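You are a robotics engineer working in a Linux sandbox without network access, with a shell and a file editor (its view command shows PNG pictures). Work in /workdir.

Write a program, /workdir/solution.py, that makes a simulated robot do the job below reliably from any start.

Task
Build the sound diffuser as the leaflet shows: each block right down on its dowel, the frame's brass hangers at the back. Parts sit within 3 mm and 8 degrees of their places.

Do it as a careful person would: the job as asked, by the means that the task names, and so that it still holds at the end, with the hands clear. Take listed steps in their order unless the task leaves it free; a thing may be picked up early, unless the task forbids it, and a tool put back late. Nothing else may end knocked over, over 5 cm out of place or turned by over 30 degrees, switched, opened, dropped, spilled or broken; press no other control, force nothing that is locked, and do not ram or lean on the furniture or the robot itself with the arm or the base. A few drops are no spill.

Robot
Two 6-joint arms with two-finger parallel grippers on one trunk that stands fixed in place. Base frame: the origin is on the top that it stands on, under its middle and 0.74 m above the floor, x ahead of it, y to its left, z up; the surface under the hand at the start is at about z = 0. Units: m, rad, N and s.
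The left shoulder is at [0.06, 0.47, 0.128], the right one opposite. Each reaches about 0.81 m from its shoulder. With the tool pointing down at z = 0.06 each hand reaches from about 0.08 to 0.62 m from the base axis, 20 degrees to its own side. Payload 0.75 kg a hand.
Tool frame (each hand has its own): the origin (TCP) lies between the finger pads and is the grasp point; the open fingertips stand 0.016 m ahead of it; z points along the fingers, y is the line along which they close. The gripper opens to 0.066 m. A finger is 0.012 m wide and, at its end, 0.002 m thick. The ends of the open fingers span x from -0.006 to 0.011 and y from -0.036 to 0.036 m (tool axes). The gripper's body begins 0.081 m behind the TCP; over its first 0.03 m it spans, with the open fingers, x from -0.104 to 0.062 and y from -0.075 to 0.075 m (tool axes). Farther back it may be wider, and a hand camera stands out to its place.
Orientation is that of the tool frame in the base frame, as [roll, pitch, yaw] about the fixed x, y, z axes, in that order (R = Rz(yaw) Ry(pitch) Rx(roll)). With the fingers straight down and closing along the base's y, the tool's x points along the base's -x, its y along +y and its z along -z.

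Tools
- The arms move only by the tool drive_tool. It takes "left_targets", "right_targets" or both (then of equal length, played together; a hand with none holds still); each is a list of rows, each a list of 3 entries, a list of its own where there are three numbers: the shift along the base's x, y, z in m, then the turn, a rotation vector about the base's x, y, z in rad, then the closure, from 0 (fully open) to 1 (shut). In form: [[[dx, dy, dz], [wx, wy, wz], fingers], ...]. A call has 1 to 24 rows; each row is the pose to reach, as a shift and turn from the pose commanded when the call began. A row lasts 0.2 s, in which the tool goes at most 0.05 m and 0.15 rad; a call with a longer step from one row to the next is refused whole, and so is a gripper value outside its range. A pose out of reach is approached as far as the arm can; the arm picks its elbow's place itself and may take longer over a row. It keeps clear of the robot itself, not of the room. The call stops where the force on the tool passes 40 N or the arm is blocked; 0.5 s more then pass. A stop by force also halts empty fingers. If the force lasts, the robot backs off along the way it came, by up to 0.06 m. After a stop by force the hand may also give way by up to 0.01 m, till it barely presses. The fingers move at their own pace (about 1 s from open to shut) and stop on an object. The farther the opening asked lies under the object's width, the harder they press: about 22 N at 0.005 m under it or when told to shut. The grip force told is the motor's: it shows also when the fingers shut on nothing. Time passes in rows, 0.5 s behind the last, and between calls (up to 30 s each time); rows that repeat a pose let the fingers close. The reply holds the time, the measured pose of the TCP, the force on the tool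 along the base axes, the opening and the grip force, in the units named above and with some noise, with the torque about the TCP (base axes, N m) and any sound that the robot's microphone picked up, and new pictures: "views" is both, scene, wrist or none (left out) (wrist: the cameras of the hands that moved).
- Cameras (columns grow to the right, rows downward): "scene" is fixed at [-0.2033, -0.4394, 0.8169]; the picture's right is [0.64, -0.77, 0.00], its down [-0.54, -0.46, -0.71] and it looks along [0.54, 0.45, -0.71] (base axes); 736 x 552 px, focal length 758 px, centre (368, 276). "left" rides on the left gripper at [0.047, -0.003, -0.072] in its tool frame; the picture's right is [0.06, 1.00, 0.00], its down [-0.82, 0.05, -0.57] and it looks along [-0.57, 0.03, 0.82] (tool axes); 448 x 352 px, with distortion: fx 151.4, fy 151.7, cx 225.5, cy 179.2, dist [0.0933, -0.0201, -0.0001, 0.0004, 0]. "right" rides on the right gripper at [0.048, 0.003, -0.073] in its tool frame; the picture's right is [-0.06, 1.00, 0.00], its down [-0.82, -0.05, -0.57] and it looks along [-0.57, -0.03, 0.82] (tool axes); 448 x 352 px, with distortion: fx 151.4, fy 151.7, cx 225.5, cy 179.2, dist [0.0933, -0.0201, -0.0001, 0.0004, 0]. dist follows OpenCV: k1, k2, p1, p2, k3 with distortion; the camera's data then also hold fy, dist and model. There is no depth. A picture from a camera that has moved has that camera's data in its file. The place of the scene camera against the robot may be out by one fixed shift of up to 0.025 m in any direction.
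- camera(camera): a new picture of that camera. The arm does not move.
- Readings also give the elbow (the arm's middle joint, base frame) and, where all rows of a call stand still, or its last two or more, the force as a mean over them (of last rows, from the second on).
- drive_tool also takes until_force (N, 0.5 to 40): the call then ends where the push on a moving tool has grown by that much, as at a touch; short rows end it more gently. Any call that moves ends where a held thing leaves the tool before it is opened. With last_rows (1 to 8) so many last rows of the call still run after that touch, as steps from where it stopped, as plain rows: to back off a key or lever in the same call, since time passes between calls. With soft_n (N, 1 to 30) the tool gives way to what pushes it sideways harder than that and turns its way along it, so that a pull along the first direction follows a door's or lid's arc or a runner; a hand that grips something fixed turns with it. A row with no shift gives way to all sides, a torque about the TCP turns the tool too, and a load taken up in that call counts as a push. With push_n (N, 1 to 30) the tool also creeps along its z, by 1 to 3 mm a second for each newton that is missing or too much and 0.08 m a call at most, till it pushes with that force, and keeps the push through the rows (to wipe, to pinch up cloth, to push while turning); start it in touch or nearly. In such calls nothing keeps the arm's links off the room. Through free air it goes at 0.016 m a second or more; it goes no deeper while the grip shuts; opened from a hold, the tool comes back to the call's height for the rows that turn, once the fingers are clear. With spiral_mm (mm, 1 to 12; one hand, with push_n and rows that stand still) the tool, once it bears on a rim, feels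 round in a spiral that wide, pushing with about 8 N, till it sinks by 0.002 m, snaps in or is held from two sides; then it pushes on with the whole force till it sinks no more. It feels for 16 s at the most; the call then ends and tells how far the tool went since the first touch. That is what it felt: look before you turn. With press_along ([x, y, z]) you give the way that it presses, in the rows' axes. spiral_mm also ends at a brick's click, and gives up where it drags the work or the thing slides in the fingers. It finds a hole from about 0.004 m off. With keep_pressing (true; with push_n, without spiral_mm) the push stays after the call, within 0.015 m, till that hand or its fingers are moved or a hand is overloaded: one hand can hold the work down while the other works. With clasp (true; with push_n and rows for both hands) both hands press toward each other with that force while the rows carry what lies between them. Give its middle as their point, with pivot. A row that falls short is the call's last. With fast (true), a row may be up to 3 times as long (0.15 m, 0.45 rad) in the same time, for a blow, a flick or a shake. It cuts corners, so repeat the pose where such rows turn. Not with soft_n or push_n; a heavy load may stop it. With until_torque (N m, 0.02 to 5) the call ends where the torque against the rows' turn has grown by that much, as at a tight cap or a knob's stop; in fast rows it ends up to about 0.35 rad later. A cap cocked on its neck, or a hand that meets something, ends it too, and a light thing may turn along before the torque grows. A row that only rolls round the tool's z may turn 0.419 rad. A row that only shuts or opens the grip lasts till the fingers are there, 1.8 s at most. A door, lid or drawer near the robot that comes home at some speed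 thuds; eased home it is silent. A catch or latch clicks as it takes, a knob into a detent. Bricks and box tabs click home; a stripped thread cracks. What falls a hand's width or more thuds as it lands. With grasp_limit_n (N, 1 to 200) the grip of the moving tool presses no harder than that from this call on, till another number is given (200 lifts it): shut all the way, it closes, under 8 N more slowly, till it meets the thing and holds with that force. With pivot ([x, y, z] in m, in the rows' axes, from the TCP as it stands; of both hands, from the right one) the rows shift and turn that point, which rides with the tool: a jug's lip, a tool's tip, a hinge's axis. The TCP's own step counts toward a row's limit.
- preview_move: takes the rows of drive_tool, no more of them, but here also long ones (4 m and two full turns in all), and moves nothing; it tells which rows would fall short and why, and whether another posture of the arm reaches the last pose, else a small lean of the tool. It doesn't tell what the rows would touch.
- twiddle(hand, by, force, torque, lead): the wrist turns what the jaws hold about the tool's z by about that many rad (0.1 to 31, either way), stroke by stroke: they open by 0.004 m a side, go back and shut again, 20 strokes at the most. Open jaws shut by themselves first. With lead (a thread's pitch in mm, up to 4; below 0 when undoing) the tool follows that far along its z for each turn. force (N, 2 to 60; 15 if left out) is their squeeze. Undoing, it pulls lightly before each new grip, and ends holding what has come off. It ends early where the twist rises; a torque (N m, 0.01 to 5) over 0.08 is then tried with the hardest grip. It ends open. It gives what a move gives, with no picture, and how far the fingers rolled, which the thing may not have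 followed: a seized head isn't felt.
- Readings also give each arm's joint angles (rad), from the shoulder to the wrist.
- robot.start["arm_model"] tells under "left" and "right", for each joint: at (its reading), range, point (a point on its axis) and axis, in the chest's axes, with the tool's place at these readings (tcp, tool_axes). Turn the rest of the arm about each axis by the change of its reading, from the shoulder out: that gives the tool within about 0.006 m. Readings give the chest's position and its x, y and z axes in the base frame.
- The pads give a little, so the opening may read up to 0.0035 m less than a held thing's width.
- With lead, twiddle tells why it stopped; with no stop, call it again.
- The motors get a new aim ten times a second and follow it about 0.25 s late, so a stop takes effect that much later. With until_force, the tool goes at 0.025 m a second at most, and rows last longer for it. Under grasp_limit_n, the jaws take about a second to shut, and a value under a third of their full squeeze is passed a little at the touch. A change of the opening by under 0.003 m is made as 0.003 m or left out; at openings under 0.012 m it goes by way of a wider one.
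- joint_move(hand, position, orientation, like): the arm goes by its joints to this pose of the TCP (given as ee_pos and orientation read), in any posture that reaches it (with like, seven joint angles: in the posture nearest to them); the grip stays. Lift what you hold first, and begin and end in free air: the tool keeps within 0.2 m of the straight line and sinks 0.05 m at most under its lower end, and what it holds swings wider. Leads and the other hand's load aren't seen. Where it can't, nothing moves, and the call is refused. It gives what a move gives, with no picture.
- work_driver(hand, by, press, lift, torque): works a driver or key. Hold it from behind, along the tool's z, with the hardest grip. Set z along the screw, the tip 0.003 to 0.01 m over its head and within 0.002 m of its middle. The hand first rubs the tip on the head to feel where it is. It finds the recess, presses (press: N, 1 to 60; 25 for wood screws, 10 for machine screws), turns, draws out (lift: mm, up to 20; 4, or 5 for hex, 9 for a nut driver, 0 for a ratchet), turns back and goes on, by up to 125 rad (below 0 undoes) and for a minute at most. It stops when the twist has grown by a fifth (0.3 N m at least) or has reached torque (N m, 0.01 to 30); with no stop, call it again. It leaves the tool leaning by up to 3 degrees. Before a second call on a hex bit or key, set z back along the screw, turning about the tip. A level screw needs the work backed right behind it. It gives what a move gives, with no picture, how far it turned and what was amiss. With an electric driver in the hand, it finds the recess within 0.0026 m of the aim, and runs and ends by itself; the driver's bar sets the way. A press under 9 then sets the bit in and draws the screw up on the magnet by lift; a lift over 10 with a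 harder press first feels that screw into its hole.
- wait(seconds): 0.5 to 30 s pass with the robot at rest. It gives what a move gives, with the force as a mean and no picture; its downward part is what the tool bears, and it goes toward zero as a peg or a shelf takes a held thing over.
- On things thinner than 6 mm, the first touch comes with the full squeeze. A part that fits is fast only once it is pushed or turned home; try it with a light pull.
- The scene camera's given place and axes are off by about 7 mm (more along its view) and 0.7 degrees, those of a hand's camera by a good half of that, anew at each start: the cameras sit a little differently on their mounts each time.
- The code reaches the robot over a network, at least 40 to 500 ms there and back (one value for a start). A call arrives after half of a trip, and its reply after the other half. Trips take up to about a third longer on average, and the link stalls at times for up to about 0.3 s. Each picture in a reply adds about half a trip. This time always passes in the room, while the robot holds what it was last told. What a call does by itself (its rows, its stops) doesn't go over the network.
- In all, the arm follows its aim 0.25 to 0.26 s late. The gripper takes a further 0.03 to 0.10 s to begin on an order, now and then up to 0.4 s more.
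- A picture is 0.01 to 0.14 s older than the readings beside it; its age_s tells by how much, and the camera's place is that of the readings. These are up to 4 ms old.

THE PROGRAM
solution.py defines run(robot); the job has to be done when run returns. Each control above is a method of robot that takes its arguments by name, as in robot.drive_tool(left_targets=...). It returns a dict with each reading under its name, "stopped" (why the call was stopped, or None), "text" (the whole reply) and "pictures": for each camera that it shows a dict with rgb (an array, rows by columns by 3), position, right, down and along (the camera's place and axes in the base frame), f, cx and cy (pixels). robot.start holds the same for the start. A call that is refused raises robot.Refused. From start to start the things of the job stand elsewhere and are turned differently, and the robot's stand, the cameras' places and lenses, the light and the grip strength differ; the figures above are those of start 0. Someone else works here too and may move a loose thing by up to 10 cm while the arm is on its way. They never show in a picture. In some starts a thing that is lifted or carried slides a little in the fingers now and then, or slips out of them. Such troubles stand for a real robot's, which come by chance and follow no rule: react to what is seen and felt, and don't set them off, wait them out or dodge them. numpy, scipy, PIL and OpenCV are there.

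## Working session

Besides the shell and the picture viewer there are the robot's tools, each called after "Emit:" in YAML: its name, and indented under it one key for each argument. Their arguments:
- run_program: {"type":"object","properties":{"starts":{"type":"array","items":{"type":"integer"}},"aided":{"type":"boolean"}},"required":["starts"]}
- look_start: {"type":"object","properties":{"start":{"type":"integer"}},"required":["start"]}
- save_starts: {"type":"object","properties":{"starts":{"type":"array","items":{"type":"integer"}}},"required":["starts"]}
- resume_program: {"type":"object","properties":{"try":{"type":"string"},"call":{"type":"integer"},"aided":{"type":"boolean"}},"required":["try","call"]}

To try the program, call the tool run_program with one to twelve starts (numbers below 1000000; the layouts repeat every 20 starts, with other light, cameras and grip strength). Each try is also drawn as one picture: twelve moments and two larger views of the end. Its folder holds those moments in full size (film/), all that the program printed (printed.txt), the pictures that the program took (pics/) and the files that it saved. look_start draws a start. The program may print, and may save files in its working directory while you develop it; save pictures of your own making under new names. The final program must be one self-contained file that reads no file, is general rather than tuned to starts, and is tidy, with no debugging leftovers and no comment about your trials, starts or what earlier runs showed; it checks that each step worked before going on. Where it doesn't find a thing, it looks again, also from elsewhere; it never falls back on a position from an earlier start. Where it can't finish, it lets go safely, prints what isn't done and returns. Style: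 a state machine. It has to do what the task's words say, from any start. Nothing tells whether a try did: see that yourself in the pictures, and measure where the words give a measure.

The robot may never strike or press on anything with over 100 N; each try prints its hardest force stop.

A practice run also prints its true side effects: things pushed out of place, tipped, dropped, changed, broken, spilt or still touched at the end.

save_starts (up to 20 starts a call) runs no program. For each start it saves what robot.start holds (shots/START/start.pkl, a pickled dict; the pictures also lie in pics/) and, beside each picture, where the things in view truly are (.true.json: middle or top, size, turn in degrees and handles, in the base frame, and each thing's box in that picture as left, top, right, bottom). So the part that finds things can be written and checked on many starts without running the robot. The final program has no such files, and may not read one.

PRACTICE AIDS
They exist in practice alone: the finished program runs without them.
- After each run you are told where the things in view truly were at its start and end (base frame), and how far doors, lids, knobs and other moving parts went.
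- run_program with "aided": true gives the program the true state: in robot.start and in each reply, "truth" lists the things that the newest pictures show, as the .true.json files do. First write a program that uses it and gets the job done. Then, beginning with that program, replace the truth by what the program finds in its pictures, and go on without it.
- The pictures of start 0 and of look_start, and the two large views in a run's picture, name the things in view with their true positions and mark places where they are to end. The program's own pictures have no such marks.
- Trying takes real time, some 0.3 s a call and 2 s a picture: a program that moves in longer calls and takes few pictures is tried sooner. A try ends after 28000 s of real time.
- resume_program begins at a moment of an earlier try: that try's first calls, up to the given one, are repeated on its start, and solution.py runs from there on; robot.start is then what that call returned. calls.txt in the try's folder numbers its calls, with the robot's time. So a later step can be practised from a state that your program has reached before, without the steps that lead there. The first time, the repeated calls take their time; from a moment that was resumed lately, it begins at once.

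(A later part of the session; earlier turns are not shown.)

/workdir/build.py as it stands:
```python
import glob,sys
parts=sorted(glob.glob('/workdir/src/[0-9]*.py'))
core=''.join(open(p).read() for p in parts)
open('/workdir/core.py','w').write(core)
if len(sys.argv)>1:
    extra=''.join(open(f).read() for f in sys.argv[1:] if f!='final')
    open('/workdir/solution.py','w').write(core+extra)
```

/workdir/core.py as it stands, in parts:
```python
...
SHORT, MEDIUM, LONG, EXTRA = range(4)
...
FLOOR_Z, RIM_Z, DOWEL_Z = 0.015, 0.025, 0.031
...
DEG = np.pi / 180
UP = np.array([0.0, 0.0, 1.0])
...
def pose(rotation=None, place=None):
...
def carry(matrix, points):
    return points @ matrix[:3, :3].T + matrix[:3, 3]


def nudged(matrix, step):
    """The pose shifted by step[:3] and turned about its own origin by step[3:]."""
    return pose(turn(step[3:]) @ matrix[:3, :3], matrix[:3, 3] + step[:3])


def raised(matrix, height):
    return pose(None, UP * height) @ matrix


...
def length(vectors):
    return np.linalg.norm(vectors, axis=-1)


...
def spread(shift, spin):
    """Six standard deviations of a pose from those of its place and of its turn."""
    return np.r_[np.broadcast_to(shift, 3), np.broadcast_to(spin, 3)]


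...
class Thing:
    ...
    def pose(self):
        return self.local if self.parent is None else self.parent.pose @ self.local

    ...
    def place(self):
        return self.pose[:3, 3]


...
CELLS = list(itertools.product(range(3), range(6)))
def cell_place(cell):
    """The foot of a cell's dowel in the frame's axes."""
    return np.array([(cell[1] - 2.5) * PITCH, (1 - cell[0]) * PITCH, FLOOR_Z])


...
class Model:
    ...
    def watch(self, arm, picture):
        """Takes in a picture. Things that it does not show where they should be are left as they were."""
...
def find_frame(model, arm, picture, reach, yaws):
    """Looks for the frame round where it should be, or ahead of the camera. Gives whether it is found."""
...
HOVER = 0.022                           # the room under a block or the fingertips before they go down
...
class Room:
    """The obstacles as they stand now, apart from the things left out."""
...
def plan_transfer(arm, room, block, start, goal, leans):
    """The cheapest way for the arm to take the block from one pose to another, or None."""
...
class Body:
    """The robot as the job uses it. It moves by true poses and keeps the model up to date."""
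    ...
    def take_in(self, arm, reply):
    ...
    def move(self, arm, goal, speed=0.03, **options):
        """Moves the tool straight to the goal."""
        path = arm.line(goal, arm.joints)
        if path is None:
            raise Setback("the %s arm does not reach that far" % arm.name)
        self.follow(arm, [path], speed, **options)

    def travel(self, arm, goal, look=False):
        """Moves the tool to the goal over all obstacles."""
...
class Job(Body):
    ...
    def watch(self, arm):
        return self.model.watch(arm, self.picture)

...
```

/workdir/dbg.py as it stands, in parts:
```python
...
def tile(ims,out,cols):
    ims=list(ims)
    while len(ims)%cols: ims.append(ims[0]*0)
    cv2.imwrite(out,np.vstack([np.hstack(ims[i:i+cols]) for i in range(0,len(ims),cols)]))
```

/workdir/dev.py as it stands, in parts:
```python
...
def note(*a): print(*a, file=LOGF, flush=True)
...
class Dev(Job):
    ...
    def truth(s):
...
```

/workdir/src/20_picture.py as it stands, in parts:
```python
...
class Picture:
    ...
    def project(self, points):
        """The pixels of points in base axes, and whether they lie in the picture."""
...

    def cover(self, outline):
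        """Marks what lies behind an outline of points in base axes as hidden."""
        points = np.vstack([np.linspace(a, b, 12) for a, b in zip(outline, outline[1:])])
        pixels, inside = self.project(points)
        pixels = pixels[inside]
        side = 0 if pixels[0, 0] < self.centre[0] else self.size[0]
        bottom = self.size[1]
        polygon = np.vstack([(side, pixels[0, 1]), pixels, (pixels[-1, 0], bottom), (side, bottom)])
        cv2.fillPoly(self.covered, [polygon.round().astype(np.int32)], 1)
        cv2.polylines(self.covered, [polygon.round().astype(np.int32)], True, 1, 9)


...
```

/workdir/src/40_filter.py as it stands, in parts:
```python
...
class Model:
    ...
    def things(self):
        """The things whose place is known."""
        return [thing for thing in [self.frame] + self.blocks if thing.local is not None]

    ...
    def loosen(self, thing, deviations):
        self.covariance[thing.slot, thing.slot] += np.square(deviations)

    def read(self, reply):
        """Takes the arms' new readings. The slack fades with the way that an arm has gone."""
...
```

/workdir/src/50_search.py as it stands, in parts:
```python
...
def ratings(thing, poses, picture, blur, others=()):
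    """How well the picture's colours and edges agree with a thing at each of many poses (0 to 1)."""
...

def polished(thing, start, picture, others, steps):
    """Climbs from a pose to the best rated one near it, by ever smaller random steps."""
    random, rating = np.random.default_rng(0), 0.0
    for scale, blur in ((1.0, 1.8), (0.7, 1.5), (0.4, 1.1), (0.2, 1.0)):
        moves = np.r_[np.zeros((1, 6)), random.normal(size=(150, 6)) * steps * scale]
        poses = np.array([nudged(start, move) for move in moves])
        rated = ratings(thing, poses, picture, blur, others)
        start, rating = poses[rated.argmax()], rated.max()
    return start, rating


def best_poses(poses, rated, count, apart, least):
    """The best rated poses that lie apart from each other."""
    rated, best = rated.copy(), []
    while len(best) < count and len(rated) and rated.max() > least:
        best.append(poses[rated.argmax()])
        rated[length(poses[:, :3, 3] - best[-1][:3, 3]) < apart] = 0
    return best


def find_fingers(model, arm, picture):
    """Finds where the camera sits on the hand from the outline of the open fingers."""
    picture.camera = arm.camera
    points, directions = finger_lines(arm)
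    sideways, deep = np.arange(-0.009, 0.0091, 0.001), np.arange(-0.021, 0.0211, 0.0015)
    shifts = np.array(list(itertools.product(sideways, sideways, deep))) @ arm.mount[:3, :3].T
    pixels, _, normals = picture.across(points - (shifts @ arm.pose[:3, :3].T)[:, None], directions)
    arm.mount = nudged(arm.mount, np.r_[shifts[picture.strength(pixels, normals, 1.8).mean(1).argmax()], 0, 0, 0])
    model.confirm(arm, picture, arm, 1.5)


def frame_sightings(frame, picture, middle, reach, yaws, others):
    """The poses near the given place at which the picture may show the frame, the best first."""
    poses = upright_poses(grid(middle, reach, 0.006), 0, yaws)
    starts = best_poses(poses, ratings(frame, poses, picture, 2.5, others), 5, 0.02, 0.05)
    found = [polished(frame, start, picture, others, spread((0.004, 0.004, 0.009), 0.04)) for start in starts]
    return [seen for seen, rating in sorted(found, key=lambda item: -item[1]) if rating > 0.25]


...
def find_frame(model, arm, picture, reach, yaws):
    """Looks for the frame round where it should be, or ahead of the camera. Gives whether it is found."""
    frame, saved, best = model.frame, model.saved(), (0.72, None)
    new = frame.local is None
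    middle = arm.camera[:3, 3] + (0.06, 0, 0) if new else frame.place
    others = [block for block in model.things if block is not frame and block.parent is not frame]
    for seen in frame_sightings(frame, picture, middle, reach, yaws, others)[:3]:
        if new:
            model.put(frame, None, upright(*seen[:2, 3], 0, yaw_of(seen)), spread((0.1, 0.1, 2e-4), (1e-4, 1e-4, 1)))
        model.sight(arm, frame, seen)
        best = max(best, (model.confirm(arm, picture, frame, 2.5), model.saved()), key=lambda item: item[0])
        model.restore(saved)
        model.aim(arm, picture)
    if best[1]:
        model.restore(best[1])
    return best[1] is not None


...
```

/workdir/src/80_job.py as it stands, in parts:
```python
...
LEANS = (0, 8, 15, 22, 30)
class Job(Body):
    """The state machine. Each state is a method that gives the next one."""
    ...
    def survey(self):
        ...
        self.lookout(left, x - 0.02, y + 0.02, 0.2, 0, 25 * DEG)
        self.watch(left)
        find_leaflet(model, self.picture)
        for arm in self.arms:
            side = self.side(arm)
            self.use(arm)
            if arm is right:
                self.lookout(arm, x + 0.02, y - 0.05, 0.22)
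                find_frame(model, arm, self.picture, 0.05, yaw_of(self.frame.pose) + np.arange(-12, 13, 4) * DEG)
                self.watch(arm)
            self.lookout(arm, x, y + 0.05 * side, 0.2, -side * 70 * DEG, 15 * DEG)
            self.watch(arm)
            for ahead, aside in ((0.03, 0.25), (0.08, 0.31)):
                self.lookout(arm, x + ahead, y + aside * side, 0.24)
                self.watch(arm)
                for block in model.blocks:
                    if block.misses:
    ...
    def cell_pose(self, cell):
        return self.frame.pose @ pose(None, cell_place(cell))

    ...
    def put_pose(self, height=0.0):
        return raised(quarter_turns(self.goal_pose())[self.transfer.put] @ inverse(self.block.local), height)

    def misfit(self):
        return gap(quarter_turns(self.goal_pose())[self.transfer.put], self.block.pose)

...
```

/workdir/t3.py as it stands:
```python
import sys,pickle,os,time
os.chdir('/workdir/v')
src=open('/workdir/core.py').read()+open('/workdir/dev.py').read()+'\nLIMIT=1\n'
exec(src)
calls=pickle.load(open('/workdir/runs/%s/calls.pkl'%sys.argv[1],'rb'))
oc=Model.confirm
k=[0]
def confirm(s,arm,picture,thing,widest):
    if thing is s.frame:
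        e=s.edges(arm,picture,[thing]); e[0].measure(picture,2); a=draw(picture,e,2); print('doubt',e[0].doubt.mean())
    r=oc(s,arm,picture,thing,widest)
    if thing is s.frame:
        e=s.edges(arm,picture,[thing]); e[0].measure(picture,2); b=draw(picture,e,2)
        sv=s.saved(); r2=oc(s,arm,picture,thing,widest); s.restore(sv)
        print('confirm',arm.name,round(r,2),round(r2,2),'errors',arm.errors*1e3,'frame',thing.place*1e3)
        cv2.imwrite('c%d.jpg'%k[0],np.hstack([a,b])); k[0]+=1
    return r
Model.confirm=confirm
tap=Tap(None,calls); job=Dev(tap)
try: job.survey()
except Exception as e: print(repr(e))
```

View /workdir/v/a.jpg

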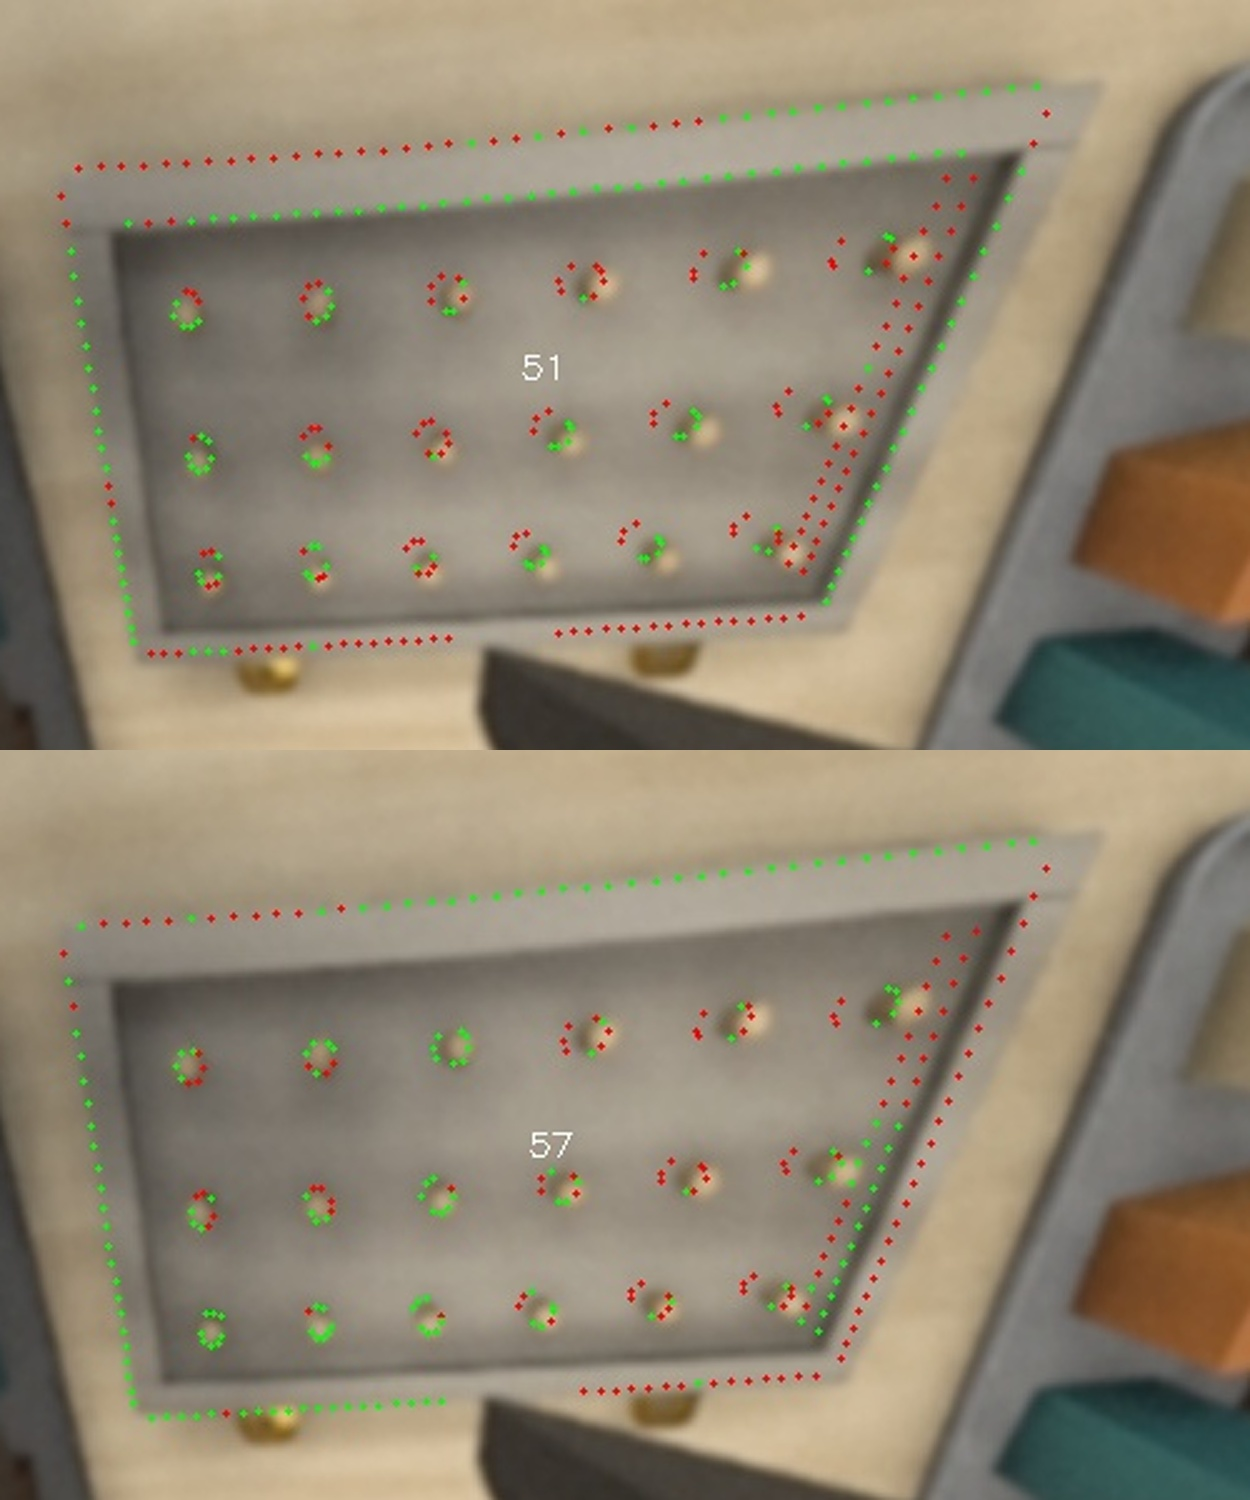

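```bash
cd /workdir; python3 - <<'E'
p='src/50_search.py'; s=open(p).read()
old=s[s.index("def polished"):s.index("def best_poses")]
new='''def polished(thing, start, picture, others, steps, rounds=4):
    """Climbs from a pose to the best rated one near it. Each round tries random steps that are spread as
    the best ones of the round before."""
    random, mean, scatter = np.random.default_rng(0), np.zeros(6), np.diag(steps)
    for blur in np.linspace(2.2, 1.0, rounds).round(1):
        moves = mean + np.r_[np.zeros((1, 6)), random.normal(size=(240, len(scatter))) @ scatter]
        poses = np.tile(start, (len(moves), 1, 1))
        poses[:, :3, :3] = Rotation.from_rotvec(moves[:, 3:]).as_matrix() @ start[:3, :3]
        poses[:, :3, 3] += moves[:, :3]
        rated = ratings(thing, poses, picture, blur, others)
        best = moves[np.argsort(-rated)[:20]]
        mean, scatter = best[:10].mean(0), (best - mean) / np.sqrt(len(best))
    return poses[rated.argmax()], rated.max()


'''
s=s.replace(old,new)
s=s.replace("found = [polished(frame, start, picture, others, spread((0.004, 0.004, 0.009), 0.04)) for start in starts]","found = [polished(frame, start, picture, others, spread((0.006, 0.006, 0.012), 0.06), 10) for start in starts]")
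open(p,'w').write(s)
E
python3 build.py; for r in 008_start0 006_start0 005_start1 005_start4 005_start14; do python3 t3.py $r 2>&1| grep confirm | cut -c1-24 | tr '\n' ';'; echo; done; cat t2.py
```

```text
confirm left 0.65 0.66 e;confirm left 0.67 0.68 e;confirm left 0.58 0.59 e;
confirm left 0.7 0.71 er;confirm left 0.7 0.7 err;confirm left 0.56 0.58 e;



import sys,pickle,time
from core import *
from dbg import *
np.set_printoptions(suppress=True,linewidth=170,precision=2)
st,LOG=pickle.load(open(f'runs/{sys.argv[1]}/log.pkl','rb'))
class R: start=st
b=Body(R); m=b.model; arms={a.name:a for a in b.arms}
ims=[]; seen=set()
for i,L in enumerate(LOG):
    arm=arms[L['h']]; t0=time.time(); first=arm.table is None
    if L['tag']=='finger': continue
    b.take_in(arm,L['r'])
    if L['h'] not in L['r'].get('pictures',{}): continue
    pic=b.picture; txt=''
    if m.frame.local is None: txt=find_frame(m,arm,pic,.13,np.arange(-114,-65,4)*DEG)
    elif first: txt=find_frame(m,arm,pic,.05,yaw_of(m.frame.pose)+np.arange(-12,13,4)*DEG)
    before=arm.camera
    f=m.watch(arm,pic)
    if i in (9,10,22,23): 
        txt=[x.kind for x in find_standing(m,arm,pic,arm.camera[:3,3]+(.06,0,0),.17)]; f=m.watch(arm,pic)
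    g=gap(arm.camera,before)
    print(i,L['h'][0],txt,'innov',g[:3]*1e3,g[3:]/DEG,[int(100*e.match()) for e in f],round(time.time()-t0,2),hanger_votes(m.frame,pic))
    ims.append(draw(pic,f,1.15,str(i)))
tf=np.array(st['truth'][0]['centre'])
print((carry(m.frame.pose,np.array([0,.0129,0]))-tf)*1e3,yaw_of(m.frame.pose)/DEG,st['truth'][0]['yaw'])
for bl in m.things[1:]:
    T=[t for t in st['truth'] if t['name']==NAMES[bl.kind]+' block']; d=min((bl.middle-t['centre'] for t in T),key=length); print(bl.kind,(d*1e3).round(),end=' ')
print(len(m.lost))
tile([ims[k] for k in (0,1,8,9,12,13)],'v/a.png',3)
```

```bash
cd /workdir; cat > t4.py <<'E'
import sys,pickle,os,time
os.chdir('/workdir/v')
exec(open('/workdir/core.py').read()+open('/workdir/dev.py').read())
cases=[]
for r in ('005_start1','005_start4','005_start14'):
    st,LOG=pickle.load(open(f'/workdir/runs/{r}/log.pkl','rb'))
    for h in ('left','right'):
        L=[l['r'] for l in LOG if l['h']==h and l['tag']!='finger' and h in l['r'].get('pictures',{})]
        cases+=[(r,st,h,x) for x in L[:2]]
for r in ('006_start0','008_start0'):
    c=pickle.load(open(f'/workdir/runs/{r}/calls.pkl','rb'))
    for i in (1,2,7): 
        h=list(c[i][2]['pictures'])[0]; cases.append((r,c[0],h,c[i][2]))
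out=[]
for r,st,h,reply in cases:
    res=[]
    for seed in range(3):
        class R: start=st
        b=Body(R); m=b.model; arm={a.name:a for a in b.arms}[h]
        arm.errors=np.r_[np.random.default_rng(seed).normal(size=6)*.015*(seed>0),0,0,0]
        b.take_in(arm,reply); t=time.time()
        ok=find_frame(m,arm,b.picture,.15,np.arange(-114,-65,4)*DEG); dt=time.time()-t
        if ok:
            m.watch(arm,b.picture); res.append(round(float(m.frame.match or 0),2))
        else: res.append(None)
    print(r,h,res,round(dt,1),(reply[h+'_ee_pos']))
E
python3 t4.py
```

```text
005_start1 left [0.85, None, 0.81] 1.3 [0.3011, 0.0905, 0.2564]
005_start1 left [0.93, 0.93, 0.93] 1.2 [0.3497, 0.0941, 0.2024]
005_start1 right [None, None, None] 1.1 [0.3252, -0.2071, 0.2596]
005_start1 right [None, None, None] 1.2 [0.3988, -0.1323, 0.1592]
005_start4 left [0.76, 0.76, 0.74] 1.3 [0.3034, 0.0875, 0.2552]
005_start4 left [0.8, 0.9, 0.94] 1.2 [0.3504, 0.0927, 0.2037]
005_start4 right [None, None, None] 1.1 [0.3298, -0.2132, 0.2574]
005_start4 right [None, None, None] 1.1 [0.398, -0.1335, 0.1577]
005_start14 left [None, None, None] 1.3 [0.2654, 0.0604, 0.2565]
005_start14 left [0.88, 0.88, 0.88] 1.2 [0.3178, 0.0614, 0.1974]
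005_start14 right [None, None, None] 1.1 [0.2915, -0.2433, 0.2605]
005_start14 right [None, None, None] 1.1 [0.361, -0.1634, 0.1583]
006_start0 left [None, None, None] 1.3 [0.2805, 0.0773, 0.2591]
006_start0 left [0.82, 0.82, None] 1.4 [0.3152, 0.0519, 0.2176]
006_start0 right [None, None, None] 1.3 [0.285, -0.0256, 0.216]
008_start0 left [0.85, None, None] 1.4 [0.2804, 0.0772, 0.2591]
008_start0 left [0.83, 0.84, 0.84] 1.4 [0.3162, 0.0514, 0.2177]
008_start0 right [None, None, None] 1.3 [0.2832, -0.0261, 0.2167]
```

```bash
cd /workdir; python3 - <<'E'
p='src/50_search.py'; s=open(p).read()
old=s[s.index("def polished"):s.index("def best_poses")]
new='''def polished(thing, start, picture, others, steps):
    """Climbs from a pose to the best rated one near it, by ever smaller random steps."""
    random, rating = np.random.default_rng(0), 0.0
    for scale, blur in ((1.0, 1.8), (0.7, 1.5), (0.4, 1.1), (0.2, 1.0)):
        moves = np.r_[np.zeros((1, 6)), random.normal(size=(200, 6)) * steps * scale]
        poses = np.tile(start, (len(moves), 1, 1))
        poses[:, :3, :3] = Rotation.from_rotvec(moves[:, 3:]).as_matrix() @ start[:3, :3]
        poses[:, :3, 3] += moves[:, :3]
        rated = ratings(thing, poses, picture, blur, others)
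        start, rating = poses[rated.argmax()], rated.max()
    return start, rating


def on_dowels(start, picture):
    """Moves a pose of the bare frame till its dowels lie on the small light spots near them."""
    feet = np.array([cell_place(cell) + UP * 0.011 for cell in CELLS])
    firmness = np.diag(1 / spread(0.02, 0.06))
    for reach in (9, 9, 7, 5, 4, 3):
        points = carry(start, feet)
        pixels, inside = picture.project(points)
        offsets = picture.spots() - pixels[:, None]
        offsets = offsets[np.arange(len(feet)), length(offsets).argmin(1)]
        weights = inside * np.exp(-(length(offsets) / reach) ** 2)
        slopes = np.stack([picture.project(carry(nudged(start, step * 1e-5), feet))[0] - pixels
                           for step in np.eye(6)], -1) * 1e5
        start = nudged(start, np.linalg.lstsq(np.r_[(slopes * weights[:, None, None]).reshape(-1, 6), firmness],
                                              np.r_[(offsets * weights[:, None]).ravel(), np.zeros(6)], rcond=None)[0])
    return start


'''
s=s.replace(old,new)
s=s.replace("found = [polished(frame, start, picture, others, spread((0.006, 0.006, 0.012), 0.06), 10) for start in starts]","found = [polished(frame, start, picture, others, spread((0.004, 0.004, 0.009), 0.04)) for start in starts]")
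s=s.replace('''    return [seen for seen, rating in sorted(found, key=lambda item: -item[1]) if rating > 0.25]''','''    found = [seen for seen, rating in sorted(found, key=lambda item: -item[1])[:3] if rating > 0.25]
    return found if frame.seated else found + [on_dowels(seen, picture) for seen in found]''')
s=s.replace("yaws, others)[:3]:","yaws, others):")
open(p,'w').write(s)
p='src/20_picture.py'; s=open(p).read()
s=s.replace('''    def cover(self, outline):''','''    def spots(self):
        """The pixels of small spots that are lighter and warmer than what lies round them."""
        warmth = np.log(self.rgb + 4) @ np.array([2, 0, -1], np.float32)
        peak = cv2.GaussianBlur(warmth, (0, 0), 1.5) - cv2.medianBlur(cv2.GaussianBlur(warmth, (0, 0), 4.0), 5)
        return np.argwhere((peak == cv2.dilate(peak, np.ones((9, 9)))) & (peak > 0.05))[:, ::-1]

    def cover(self, outline):''')
open(p,'w').write(s)
E
python3 build.py; python3 t4.py
```

```text
005_start1 left [0.85, 0.85, 0.85] 1.1 [0.3011, 0.0905, 0.2564]
005_start1 left [0.93, 0.93, 0.93] 1.1 [0.3497, 0.0941, 0.2024]
005_start1 right [None, None, None] 0.9 [0.3252, -0.2071, 0.2596]
005_start1 right [None, None, None] 0.7 [0.3988, -0.1323, 0.1592]
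005_start4 left [0.92, 0.92, 0.92] 1.0 [0.3034, 0.0875, 0.2552]
005_start4 left [0.94, 0.94, 0.94] 1.0 [0.3504, 0.0927, 0.2037]
005_start4 right [None, None, None] 0.8 [0.3298, -0.2132, 0.2574]
005_start4 right [None, None, None] 0.7 [0.398, -0.1335, 0.1577]
005_start14 left [0.81, 0.8, 0.8] 1.1 [0.2654, 0.0604, 0.2565]
005_start14 left [0.88, 0.88, 0.87] 1.0 [0.3178, 0.0614, 0.1974]
005_start14 right [None, None, None] 0.9 [0.2915, -0.2433, 0.2605]
005_start14 right [None, None, None] 0.8 [0.361, -0.1634, 0.1583]
006_start0 left [0.85, 0.85, 0.85] 1.1 [0.2805, 0.0773, 0.2591]
006_start0 left [0.83, 0.83, 0.82] 1.1 [0.3152, 0.0519, 0.2176]
006_start0 right [0.88, 0.88, 0.88] 1.1 [0.285, -0.0256, 0.216]
008_start0 left [0.86, 0.86, 0.86] 1.2 [0.2804, 0.0772, 0.2591]
008_start0 left [0.83, 0.83, 0.84] 1.1 [0.3162, 0.0514, 0.2177]
008_start0 right [0.88, 0.88, 0.88] 1.1 [0.2832, -0.0261, 0.2167]
```

```bash
cd /workdir; sed -i 's/find_frame(model, arm, self.picture, 0.05, yaw_of/find_frame(model, arm, self.picture, 0.09, yaw_of/' src/80_job.py; cat > exp4.py <<'E'
LIMIT=1
def choose(s):
    if s.block: return s.finish
    arm=s.arms[1]; s.cell=(1,4)
    s.block=max([b for b in s.model.things[1:] if b.kind==SHORT and b.place[1]<s.frame.place[1]],key=lambda b:b.place[1])
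    s.transfer=plan_transfer(arm, Room(s.model, s.block), s.block, s.block.pose, s.cell_pose(s.cell), LEANS)
    return s.pick
Job.choose=choose
def seat(s):
    arm, block, model = s.transfer.arm, s.block, s.model
    dowel=DOWEL_Z-FLOOR_Z
    def see():
        model.loosen(block,spread(.001,1*DEG)); model.loosen(s.frame, spread((0.001, 0.001, 0), (0, 0, 0.5 * DEG))); s.watch(arm)
    s.travel(arm, s.put_pose(dowel + HOVER), look=True); s.watch(arm)
    s.move(arm,s.put_pose(dowel+.012),speed=.01)
    for off in ((0,0),(0,0),(1,0),(-1,0),(2,0),(-2,0),(0,1),(0,-1),(0,2),(0,-2),(3,0),(-3,0),(0,3),(0,-3)):
        o=pose(None,np.r_[off,0]*1e-3)
        note('#### offset',off)
        s.move(arm,o@s.put_pose(dowel+.003),speed=.006,look=True)
        see(); s.misfit()
        s.move(arm,o@s.put_pose(dowel-.005),speed=.005,free=False); s.misfit()
        s.move(arm,o@s.put_pose(dowel-.011),speed=.005,free=False); 
        if s.misfit()[2]>-.013:
            s.move(arm,o@s.put_pose(-.004),speed=.005,free=False,look=True); see(); s.misfit(); s.truth()
        s.move(arm,raised(arm.pose,dowel+.004+s.misfit()[2]),speed=.005,free=False)
        s.move(arm,raised(arm.pose,.01),speed=.01,look=True)
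        see(); note('   frame',s.frame.place*1e3)
    return s.finish
Job.seat=seat
E
python3 build.py dev.py exp4.py
```

```text
(no output)
```

Emit:
run_program:
  starts: [0,1]
  aided: true

```text
start 0: the program ran to its end; ended at 205 s after 99 calls; force stops 0; side effects: dif block is still touched; picture: runs/009_start0/film.png
truly, at the start (base frame, m): diffuser frame middle [0.303, 0.054, 0.016], turned -92.0 degrees; extra long block middle [0.388, 0.423, 0.057], turned -83.0 degrees; extra long block middle [0.399, -0.151, 0.057], turned -95.0 degrees; extra long block middle [0.395, 0.354, 0.057], turned -81.0 degrees; long block middle [0.402, -0.22, 0.044], turned -95.0 degrees; long block middle [0.401, 0.283, 0.044], turned -89.0 degrees; extra long block middle [0.401, -0.288, 0.057], turned -92.0 degrees; medium block middle [0.318, 0.414, 0.032], turned -87.0 degrees; long block middle [0.331, -0.15, 0.044], turned -93.0 degrees; long block middle [0.324, 0.343, 0.044], turned -90.0 degrees; medium block middle [0.329, -0.222, 0.032], turned -95.0 degrees; medium block middle [0.333, 0.274, 0.032], turned -80.0 degrees; medium block middle [0.33, -0.29, 0.032], turned -87.0 degrees; medium block middle [0.246, 0.405, 0.032], turned -88.0 degrees; short block middle [0.261, -0.15, 0.019], turned -91.0 degrees; short block middle [0.253, 0.337, 0.019], turned -80.0 degrees
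truly, at the end (base frame, m): diffuser frame middle [0.3, 0.045, 0.016], turned -93.0 degrees; extra long block middle [0.388, 0.423, 0.057], turned -83.0 degrees; extra long block middle [0.399, -0.151, 0.057], turned -95.0 degrees; extra long block middle [0.395, 0.354, 0.057], turned -81.0 degrees; long block middle [0.402, -0.22, 0.044], turned -95.0 degrees; long block middle [0.401, 0.283, 0.044], turned -89.0 degrees; extra long block middle [0.401, -0.288, 0.057], turned -92.0 degrees; medium block middle [0.318, 0.414, 0.032], turned -87.0 degrees; long block middle [0.331, -0.15, 0.044], turned -93.0 degrees; long block middle [0.324, 0.343, 0.044], turned -90.0 degrees; medium block middle [0.329, -0.222, 0.032], turned -95.0 degrees; medium block middle [0.333, 0.274, 0.032], turned -80.0 degrees; medium block middle [0.33, -0.29, 0.032], turned -87.0 degrees; medium block middle [0.246, 0.405, 0.032], turned -88.0 degrees; short block middle [0.265, -0.418, 0.247], turned -90.0 degrees; short block middle [0.253, 0.337, 0.019], turned -80.0 degrees
seated 0 calls 99

start 1: the program ran to its end; ended at 207 s after 99 calls; force stops 0; side effects: dif block is still touched; picture: runs/009_start1/film.png
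truly, at the start (base frame, m): diffuser frame middle [0.313, 0.093, 0.016], turned -88.0 degrees; extra long block middle [0.391, 0.449, 0.057], turned -86.0 degrees; extra long block middle [0.416, -0.098, 0.057], turned 78.0 degrees; extra long block middle [0.393, 0.38, 0.057], turned -85.0 degrees; long block middle [0.402, -0.17, 0.044], turned -95.0 degrees; long block middle [0.395, 0.308, 0.044], turned -92.0 degrees; extra long block middle [0.401, -0.238, 0.057], turned -92.0 degrees; medium block middle [0.32, 0.444, 0.032], turned -90.0 degrees; long block middle [0.331, -0.1, 0.044], turned -93.0 degrees; long block middle [0.322, 0.373, 0.044], turned -93.0 degrees; medium block middle [0.329, -0.172, 0.032], turned -95.0 degrees; medium block middle [0.327, 0.304, 0.032], turned -83.0 degrees; medium block middle [0.33, -0.24, 0.032], turned -87.0 degrees; medium block middle [0.248, 0.439, 0.032], turned -91.0 degrees; short block middle [0.261, -0.1, 0.019], turned -91.0 degrees; short block middle [0.251, 0.371, 0.019], turned -83.0 degrees
truly, at the end (base frame, m): diffuser frame middle [0.312, 0.091, 0.016], turned -89.0 degrees; extra long block middle [0.391, 0.449, 0.057], turned -86.0 degrees; extra long block middle [0.416, -0.098, 0.057], turned 78.0 degrees; extra long block middle [0.393, 0.38, 0.057], turned -85.0 degrees; long block middle [0.402, -0.17, 0.044], turned -95.0 degrees; long block middle [0.395, 0.308, 0.044], turned -92.0 degrees; extra long block middle [0.401, -0.238, 0.057], turned -92.0 degrees; medium block middle [0.32, 0.444, 0.032], turned -90.0 degrees; long block middle [0.331, -0.1, 0.044], turned -93.0 degrees; long block middle [0.322, 0.373, 0.044], turned -93.0 degrees; medium block middle [0.329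, -0.172, 0.032], turned -95.0 degrees; medium block middle [0.327, 0.304, 0.032], turned -83.0 degrees; medium block middle [0.33, -0.24, 0.032], turned -87.0 degrees; medium block middle [0.248, 0.439, 0.032], turned -91.0 degrees; short block middle [0.276, -0.417, 0.241], turned -90.0 degrees; short block middle [0.251, 0.371, 0.019], turned -83.0 degrees
seated 0 calls 99
```

```bash
cd /workdir; cat > cap.py <<'E'
import sys,re
for f in sys.argv[1:]:
    print(f)
    t=open(f).read().split('#### offset')[1:]
    for part in t:
        L=part.split('\n'); out=L[0].ljust(9)
        for l in L[1:]:
            if 'misfit' in l: out+=' '+l.split('[')[1].split('|')[0].rjust(18)
            elif 'CONTACT' in l: out+=' F'+l.split(' F ')[1].split(']')[0].replace('  ',' ')+']'
            elif l.strip().startswith('frame'): out+=l[8:]
        print(out)
E
python3 cap.py runs/009_start*/log.txt; grep -h "truth" runs/009_start*/log.txt | head -30; grep WATCH runs/009_start0/log.txt | sed -n '14,26p' | cut -c1-150
```

```text
runs/009_start0/log.txt
 (0, 0)      0.10 1.38 19.01 F[0.8 0.8 1.8]    0.52 1.18 11.15 F[0. 1.1 0.9]     0.29 0.54 4.98 F[-0.9 -3.1 13.6]    0.45 1.15 -0.21    0.45 1.15 -0.21 F[ 0.2 0.3 -2.7] [287.5   55.1   -0.08]
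 (0, 0)      1.98 0.21 18.90 F[0.7 0.4 1.8]   -0.05 0.35 11.99 F[0.8 0.7 1.7]     0.27 0.26 5.88 F[-0.3 -2.3 6.8]    0.00 0.99 -0.12    0.00 0.99 -0.12 F[ 1.5 1.2 -3.3] [287.15  54.51  -0.08]
 (1, 0)     1.16 -0.66 19.39 F[1.2 1.6 2.6]    0.13 0.64 11.79 F[0.3 1.3 1.7]     0.33 0.80 5.56 F[-0.1 -0.8 7.5]    0.28 0.96 -0.06    0.28 0.96 -0.06 F[ 0.2 -0.2 -3.2] [286.72  54.22  -0.08]
 (-1, 0)    -1.02 0.19 19.54 F[2.3 1.4 1.9]   -0.20 0.26 11.24 F[1.1 2.3 1.3]    -0.12 0.70 6.45 F[-0.2 -0.6 6.9]    -0.10 0.88 0.18    -0.10 0.88 0.18 F[ 0.9 0.3 -2.6] [286.55  54.11  -0.07]
 (2, 0)      1.11 1.13 18.11 F[1.5 1.1 1.4]    0.50 0.35 12.43 F[0. 1.3 2.2]     0.67 0.71 5.84 F[-1.9 -2.1 7.6]    0.49 0.81 -0.20    0.49 0.81 -0.20 F[ 0.7 0.9 -3.7] [286.55  54.12  -0.08]
 (-2, 0)    -1.66 0.42 17.75 F[1.7 1.7 2.8]   -0.06 0.20 12.40 F[1.7 0.2 1.7]    -0.09 0.32 7.59 F[-0.2 0.4 6.2]    -0.26 0.62 0.17    -0.26 0.62 0.17 F[ 0.3 -0.2 -3.5] [286.37  53.98  -0.08]
 (0, 1)     -0.26 2.09 19.94 F[-0.3 -1.2 6.4]    1.18 1.35 14.28 F[ 0.2 -2.9 10.5]    0.79 2.33 13.17    0.79 2.33 13.17 F[ 0.3 -0.1 -2.7] [286.77  54.18  -0.08]
 (0, -1)   -0.83 -1.55 19.32 F[ 0.1 -0.2 3.1]    0.12 0.07 14.27 F[0.4 1.4 2.6]    -0.19 0.53 6.75 F[ 1.9 -1.2 9.3]    0.08 0.63 -0.31    0.08 0.63 -0.31 F[-0.3 0.9 -3.4] [286.57  53.92  -0.07]
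 (0, 2)      0.23 1.79 20.45 F[-0.8 -1.3 9.4]    1.43 2.00 14.25 F[-0.8 -2.8 11.8]    0.81 4.58 12.98 F[-2.5 -4. 12.2]     1.01 2.65 6.92     1.01 2.65 6.92 F[ 1.1 0.2 -6.9] [285.27  51.93  -0.08]
 (0, -2)    1.12 -0.95 19.16 F[4.1 6.4 1.9]   -0.21 0.66 12.87 F[1.8 4.3 3.6]    -0.37 0.64 9.14 F[-0.2 -0.5 5.9]     0.19 0.77 0.30     0.19 0.77 0.30 F[ 0.1 0.6 -3.8] [285.02  49.54  -0.11]
 (3, 0)     4.62 -1.07 18.77 F[-0.1 -2.  6.5]   4.33 -0.14 15.59 F[-0.4 -3.2 12.7]    4.87 2.14 15.66    4.87 2.14 15.66 F[ 0.4 1.6 -3. ] [285.1   49.35  -0.11]
 (-3, 0)   -3.06 -0.13 18.42 F[ 0.1 -1.3 7.6]   -2.98 1.67 15.91 F[-3.1 -4.5 15.1]   -2.25 3.64 15.40   -2.25 3.64 15.40 F[ 1.  0.5 -2.7] [285.15  49.22  -0.11]
 (0, 3)     -0.53 3.21 18.11 F[-4.3 -8.6 6.7]    0.67 2.86 14.18 F[0.5 1.1 3.2]     0.52 3.32 6.97 F[-2.2 -6.3 10.8]    -0.25 1.13 3.00    -0.25 1.13 3.00 F[-0.1 0.6 -4. ] [284.6   48.41  -0.11]
 (0, -3)    0.18 -2.78 19.77 F[ 0. -0.1 6.6]   0.99 -1.50 16.40 F[1. 4.7 3.2]   -0.75 -0.82 8.22 F[-1.1 -0.1 10.8]    -0.11 0.86 0.04    -0.11 0.86 0.04 F[-0.4 1.6 -3.1] [284.17  45.98  -0.12]
runs/009_start1/log.txt
 (0, 0)     0.98 -0.85 18.17 F[-0.2 0.  0.9]    0.22 0.83 10.90 F[0.4 0.1 1.8]    -0.39 0.76 5.64 F[ 0.8 0.5 10. ]    0.34 1.11 -0.39    0.34 1.11 -0.39 F[ 0.3 0.5 -3. ] [296.14  92.15  -0.06]
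 (0, 0)     -0.30 1.28 19.29 F[0.9 0.3 1.4]    0.58 1.15 10.58 F[0.4 0.6 2.1]     0.80 1.14 4.37 F[-0.3 -1.4 11.8]    0.37 0.72 -0.49    0.37 0.72 -0.49 F[-0.7 0.4 -3.5] [296.37  91.95  -0.06]
 (1, 0)     3.14 -0.50 18.58 F[ 0.2 -2.  8.6]    3.14 1.02 15.31 F[-0.6 -1.8 11.4]    3.63 2.71 15.30    3.63 2.71 15.30 F[ 1.9 3.8 -2.1] [296.46  91.97  -0.06]
 (-1, 0)    -0.44 0.85 18.63 F[2.1 1.2 1. ]   -0.06 0.51 11.74 F[2.4 0.8 2.6]    -0.08 0.71 7.62 F[1.6 0.7 5.8]   -0.18 0.70 -0.03   -0.18 0.70 -0.03 F[ 0.6 0.1 -2.7] [295.56  91.06  -0.07]
 (2, 0)      3.05 1.14 19.87 F[-1. -2.4 6. ]    2.95 1.78 15.39 F[-0.5 -0.2 13.1]    3.16 2.77 15.12    3.16 2.77 15.12 F[ 0.5 1.1 -3.4] [295.6   91.12  -0.07]
 (-2, 0)    -3.30 0.12 17.60 F[0. 2. 1.5]    0.24 0.40 12.58 F[2.3 1.6 2.1]     0.08 0.59 6.25 F[ 0.5 -1.9 7.1]    0.01 0.96 -0.58    0.01 0.96 -0.58 F[ 0.6 1.2 -3.4] [295.78  91.24  -0.07]
 (0, 1)     -0.80 1.12 20.68 F[0.2 0.6 0.9]    0.16 0.94 11.78 F[1.3 0.5 1.4]     0.20 1.06 5.88 F[ 0.3 -1.  8.9]    0.04 1.03 -0.46    0.04 1.03 -0.46 F[ 1.1 2.3 -3.5] [295.39  90.93  -0.07]
 (0, -1)    0.64 -1.38 18.59 F[1.4 1.5 2.9]   -0.09 0.42 13.08 F[-0.4 0.6 1.4]    -0.08 0.13 5.71 F[-0.7 -0.3 6. ]    0.01 0.87 -0.36    0.01 0.87 -0.36 F[-0.4 -0.2 -2.9] [295.05  90.43  -0.07]
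 (0, 2)      1.76 1.80 19.84 F[0.9 0.3 1.3]    0.01 2.08 10.12 F[1.7 1.7 1.8]     0.13 1.75 4.66 F[-0.9 -4.4 8.4]    -0.00 1.26 0.14    -0.00 1.26 0.14 F[ 0.6 0.1 -2.9] [295.1   90.12  -0.07]
 (0, -2)   -0.29 -3.13 20.39 F[0.5 1.7 4.6]   0.21 -0.05 14.03 F[0. 2.2 2.8]     0.01 0.49 7.76 F[1. 2.4 5.4]    -0.23 0.62 0.21    -0.23 0.62 0.21 F[-0.4 0. -3.3] [294.89  89.58  -0.07]
 (3, 0)      4.38 2.51 19.57 F[ 0.8 0.5 11.5]    3.74 3.19 15.69 F[-1.9 -1.5 9.7]    4.01 3.75 15.67    4.01 3.75 15.67 F[-0.5 0.1 -3.6] [294.85  89.49  -0.07]
 (-3, 0)    -4.12 0.04 18.64 F[0. 1.8 8.5]   -2.79 2.71 15.67 F[-1.4 0.3 11.4]   -2.77 4.14 15.08   -2.77 4.14 15.08 F[ 0.2 0.5 -2.7] [294.73  89.61  -0.07]
 (0, 3)     -1.30 1.32 18.40 F[-2.5 -4.8 7.8]    0.55 2.13 13.58 F[0.9 0.6 2.6]     0.09 1.94 5.27 F[-2. -5.8 10.8]    0.48 1.17 -0.39    0.48 1.17 -0.39 F[ 0.3 0.8 -3.3] [294.82  90.16  -0.07]
 (0, -3)   -0.83 -3.44 18.77 F[0.1 2. 4.1]   0.85 -0.24 15.01 F[2.1 3.9 4.1]     0.03 0.82 7.85 F[1.1 1.4 8.6]    0.19 0.54 -0.20    0.19 0.54 -0.20 F[ 0.1 0.7 -2.8] [295.03  89.46  -0.07]
   truth [0.261, -0.148, 0.049] yaw -92.0 tilt 0 est-true [ 1.5 -1.1  0.7] frame [0.303, 0.054, 0.016] -92.0
   truth [0.289, -0.004, 0.03] yaw -1.0 tilt 0 est-true [ 0.2  1.1 -0.3] frame [0.303, 0.054, 0.016] -92.0
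   truth [0.288, -0.004, 0.03] yaw -1.0 tilt 0 est-true [ 0.7  0.8 -0.2] frame [0.303, 0.054, 0.016] -92.0
   truth [0.289, -0.004, 0.03] yaw -1.0 tilt 1 est-true [-0.1  0.7 -0.1] frame [0.303, 0.054, 0.016] -92.0
   truth [0.288, -0.004, 0.03] yaw -1.0 tilt 1 est-true [0.5 0.5 0.1] frame [0.303, 0.054, 0.016] -92.0
   truth [0.289, -0.004, 0.03] yaw -1.0 tilt 0 est-true [-0.   0.7 -0.3] frame [0.303, 0.054, 0.016] -92.0
   truth [0.288, -0.004, 0.03] yaw -1.0 tilt 2 est-true [ 0.4 -0.   0.1] frame [0.303, 0.054, 0.016] -92.0
   truth [0.288, -0.005, 0.03] yaw -1.0 tilt 0 est-true [ 0.6  1.3 -0.4] frame [0.303, 0.054, 0.016] -92.0
   truth [0.288, -0.002, 0.036] yaw -2.0 tilt 10 est-true [1.2 0.7 0.8] frame [0.303, 0.054, 0.016] -92.0
   truth [0.286, -0.009, 0.031] yaw -3.0 tilt 2 est-true [ 0.2  1.  -0.8] frame [0.301, 0.049, 0.016] -92.0
   truth [0.286, -0.008, 0.033] yaw -2.0 tilt 6 est-true [-0.   2.  -0.1] frame [0.301, 0.05, 0.016] -92.0
   truth [0.284, -0.013, 0.03] yaw -2.0 tilt 0 est-true [ 0.4  1.8 -0.1] frame [0.3, 0.046, 0.016] -93.0
   truth [0.286, -0.013, 0.06] yaw -3.0 tilt 1 est-true [-0.1  0.9 -0.5] frame [0.3, 0.045, 0.016] -93.0
   truth [0.265, -0.418, 0.247] yaw -90.0 tilt 41 est-true [ 3.2 -0.5 -3. ] frame [0.3, 0.045, 0.016] -93.0
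   truth [0.261, -0.1, 0.046] yaw -91.0 tilt 0 est-true [-0.7  0.8  0.5] frame [0.313, 0.093, 0.016] -88.0
   truth [0.302, 0.034, 0.03] yaw 2.0 tilt 0 est-true [-0.3  1.4 -0.4] frame [0.313, 0.093, 0.016] -88.0
   truth [0.302, 0.033, 0.03] yaw 2.0 tilt 0 est-true [-0.3  2.  -0.6] frame [0.313, 0.093, 0.016] -88.0
   truth [0.301, 0.033, 0.03] yaw 2.0 tilt 1 est-true [ 0.1  1.7 -0.1] frame [0.313, 0.093, 0.016] -88.0
   truth [0.301, 0.033, 0.03] yaw 1.0 tilt 0 est-true [ 0.1  0.8 -0.7] frame [0.313, 0.092, 0.016] -89.0
   truth [0.301, 0.033, 0.03] yaw 2.0 tilt 0 est-true [ 0.2  1.2 -0.5] frame [0.313, 0.092, 0.016] -89.0
   truth [0.3, 0.032, 0.03] yaw 1.0 tilt 0 est-true [ 0.1  0.9 -0.4] frame [0.312, 0.091, 0.016] -89.0
   truth [0.3, 0.033, 0.031] yaw 1.0 tilt 3 est-true [-0.   0.7 -0.9] frame [0.312, 0.091, 0.016] -89.0
   truth [0.3, 0.031, 0.03] yaw 2.0 tilt 2 est-true [-0.2  1.4  0.1] frame [0.312, 0.091, 0.016] -89.0
   truth [0.301, 0.032, 0.03] yaw 1.0 tilt 0 est-true [-0.5  1.4 -0.5] frame [0.312, 0.091, 0.016] -89.0
   truth [0.3, 0.031, 0.03] yaw 1.0 tilt 1 est-true [-0.   1.6 -0.3] frame [0.312, 0.091, 0.016] -89.0
   truth [0.301, 0.033, 0.06] yaw 1.0 tilt 1 est-true [-0.8  1.6  0.3] frame [0.312, 0.091, 0.016] -89.0
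   truth [0.276, -0.417, 0.241] yaw -90.0 tilt 30 est-true [-2.8  2.4  1.7] frame [0.312, 0.091, 0.016] -89.0
   10 WATCH cam [0.24 0.00 0.23|0.00 -0.04 -0.00] F85 x87 l97 m100 x93 s93 l96 m72 s100 g100 
   11 WATCH cam [-1.59 -2.49 -0.63|-0.19 0.40 0.21] F87 x99 l93 m94 s89 l74 m93 *s100 g94 
   13 WATCH cam [-0.84 -0.80 -0.28|0.01 0.00 0.06] F76 l93 m98 s80 l91 *s100 g84 
   15 WATCH cam [0.03 0.04 0.14|-0.11 0.08 0.05] F84 x93 l93 s93 l84 m93 *s100 held [0.47 -0.15 0.00|-0.06 0.93 -0.05]
   16 WATCH cam [1.65 -1.07 0.15|-0.03 -0.01 -0.05] F84 x52 m96 l95 s99 x67 m84 s100 l97 *s88 held [-0.02 -0.01 0.11|0.09 0.11 0.30]
   18 WATCH cam [0.11 -0.50 -0.06|0.05 -0.00 0.06] F86 x56 m99 l97 s99 x83 m80 s96 *s89 held [-0.06 -0.00 0.18|0.09 0.17 0.49]
   21 WATCH cam [-0.04 -0.18 -0.00|0.00 -0.02 -0.02] F80 x45 m89 l98 s100 x86 m76 s98 *s90 held [0.11 0.13 -0.01|-0.36 1.11 0.14]
   23 WATCH cam [0.06 -0.55 0.05|-0.02 -0.01 0.05] F83 x54 m99 l97 s99 x86 m83 s96 *s91 held [0.15 -0.11 -0.11|0.24 -0.01 -0.02]
   24 WATCH cam [0.16 -0.24 -0.02|-0.01 0.02 0.03] F83 x58 m98 l94 s99 x81 m76 s95 *s90 held [0.08 0.05 -0.07|-0.16 0.04 -0.10]
   27 WATCH cam [-0.22 -0.61 -0.05|0.03 -0.04 -0.10] F81 x56 m89 l96 s99 x89 m75 s98 *s90 held [0.12 0.16 -0.03|-0.24 0.92 0.01]
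   29 WATCH cam [-0.15 -0.34 0.13|-0.01 0.04 0.01] F85 x45 m99 l91 s100 x69 m78 s100 *s83 held [0.26 -0.15 -0.12|0.26 0.21 0.11]
   30 WATCH cam [-0.13 -0.09 -0.11|-0.00 0.06 -0.07] F84 x45 m98 l99 s100 x73 m77 s95 *s90 held [-0.09 0.07 0.03|-0.19 -0.13 -0.02]
   33 WATCH cam [-0.53 -0.41 -0.05|0.02 -0.09 -0.03] F83 x49 m89 l98 s100 x95 m74 s98 *s87 held [0.07 0.13 -0.02|-0.32 0.74 -0.17]
```

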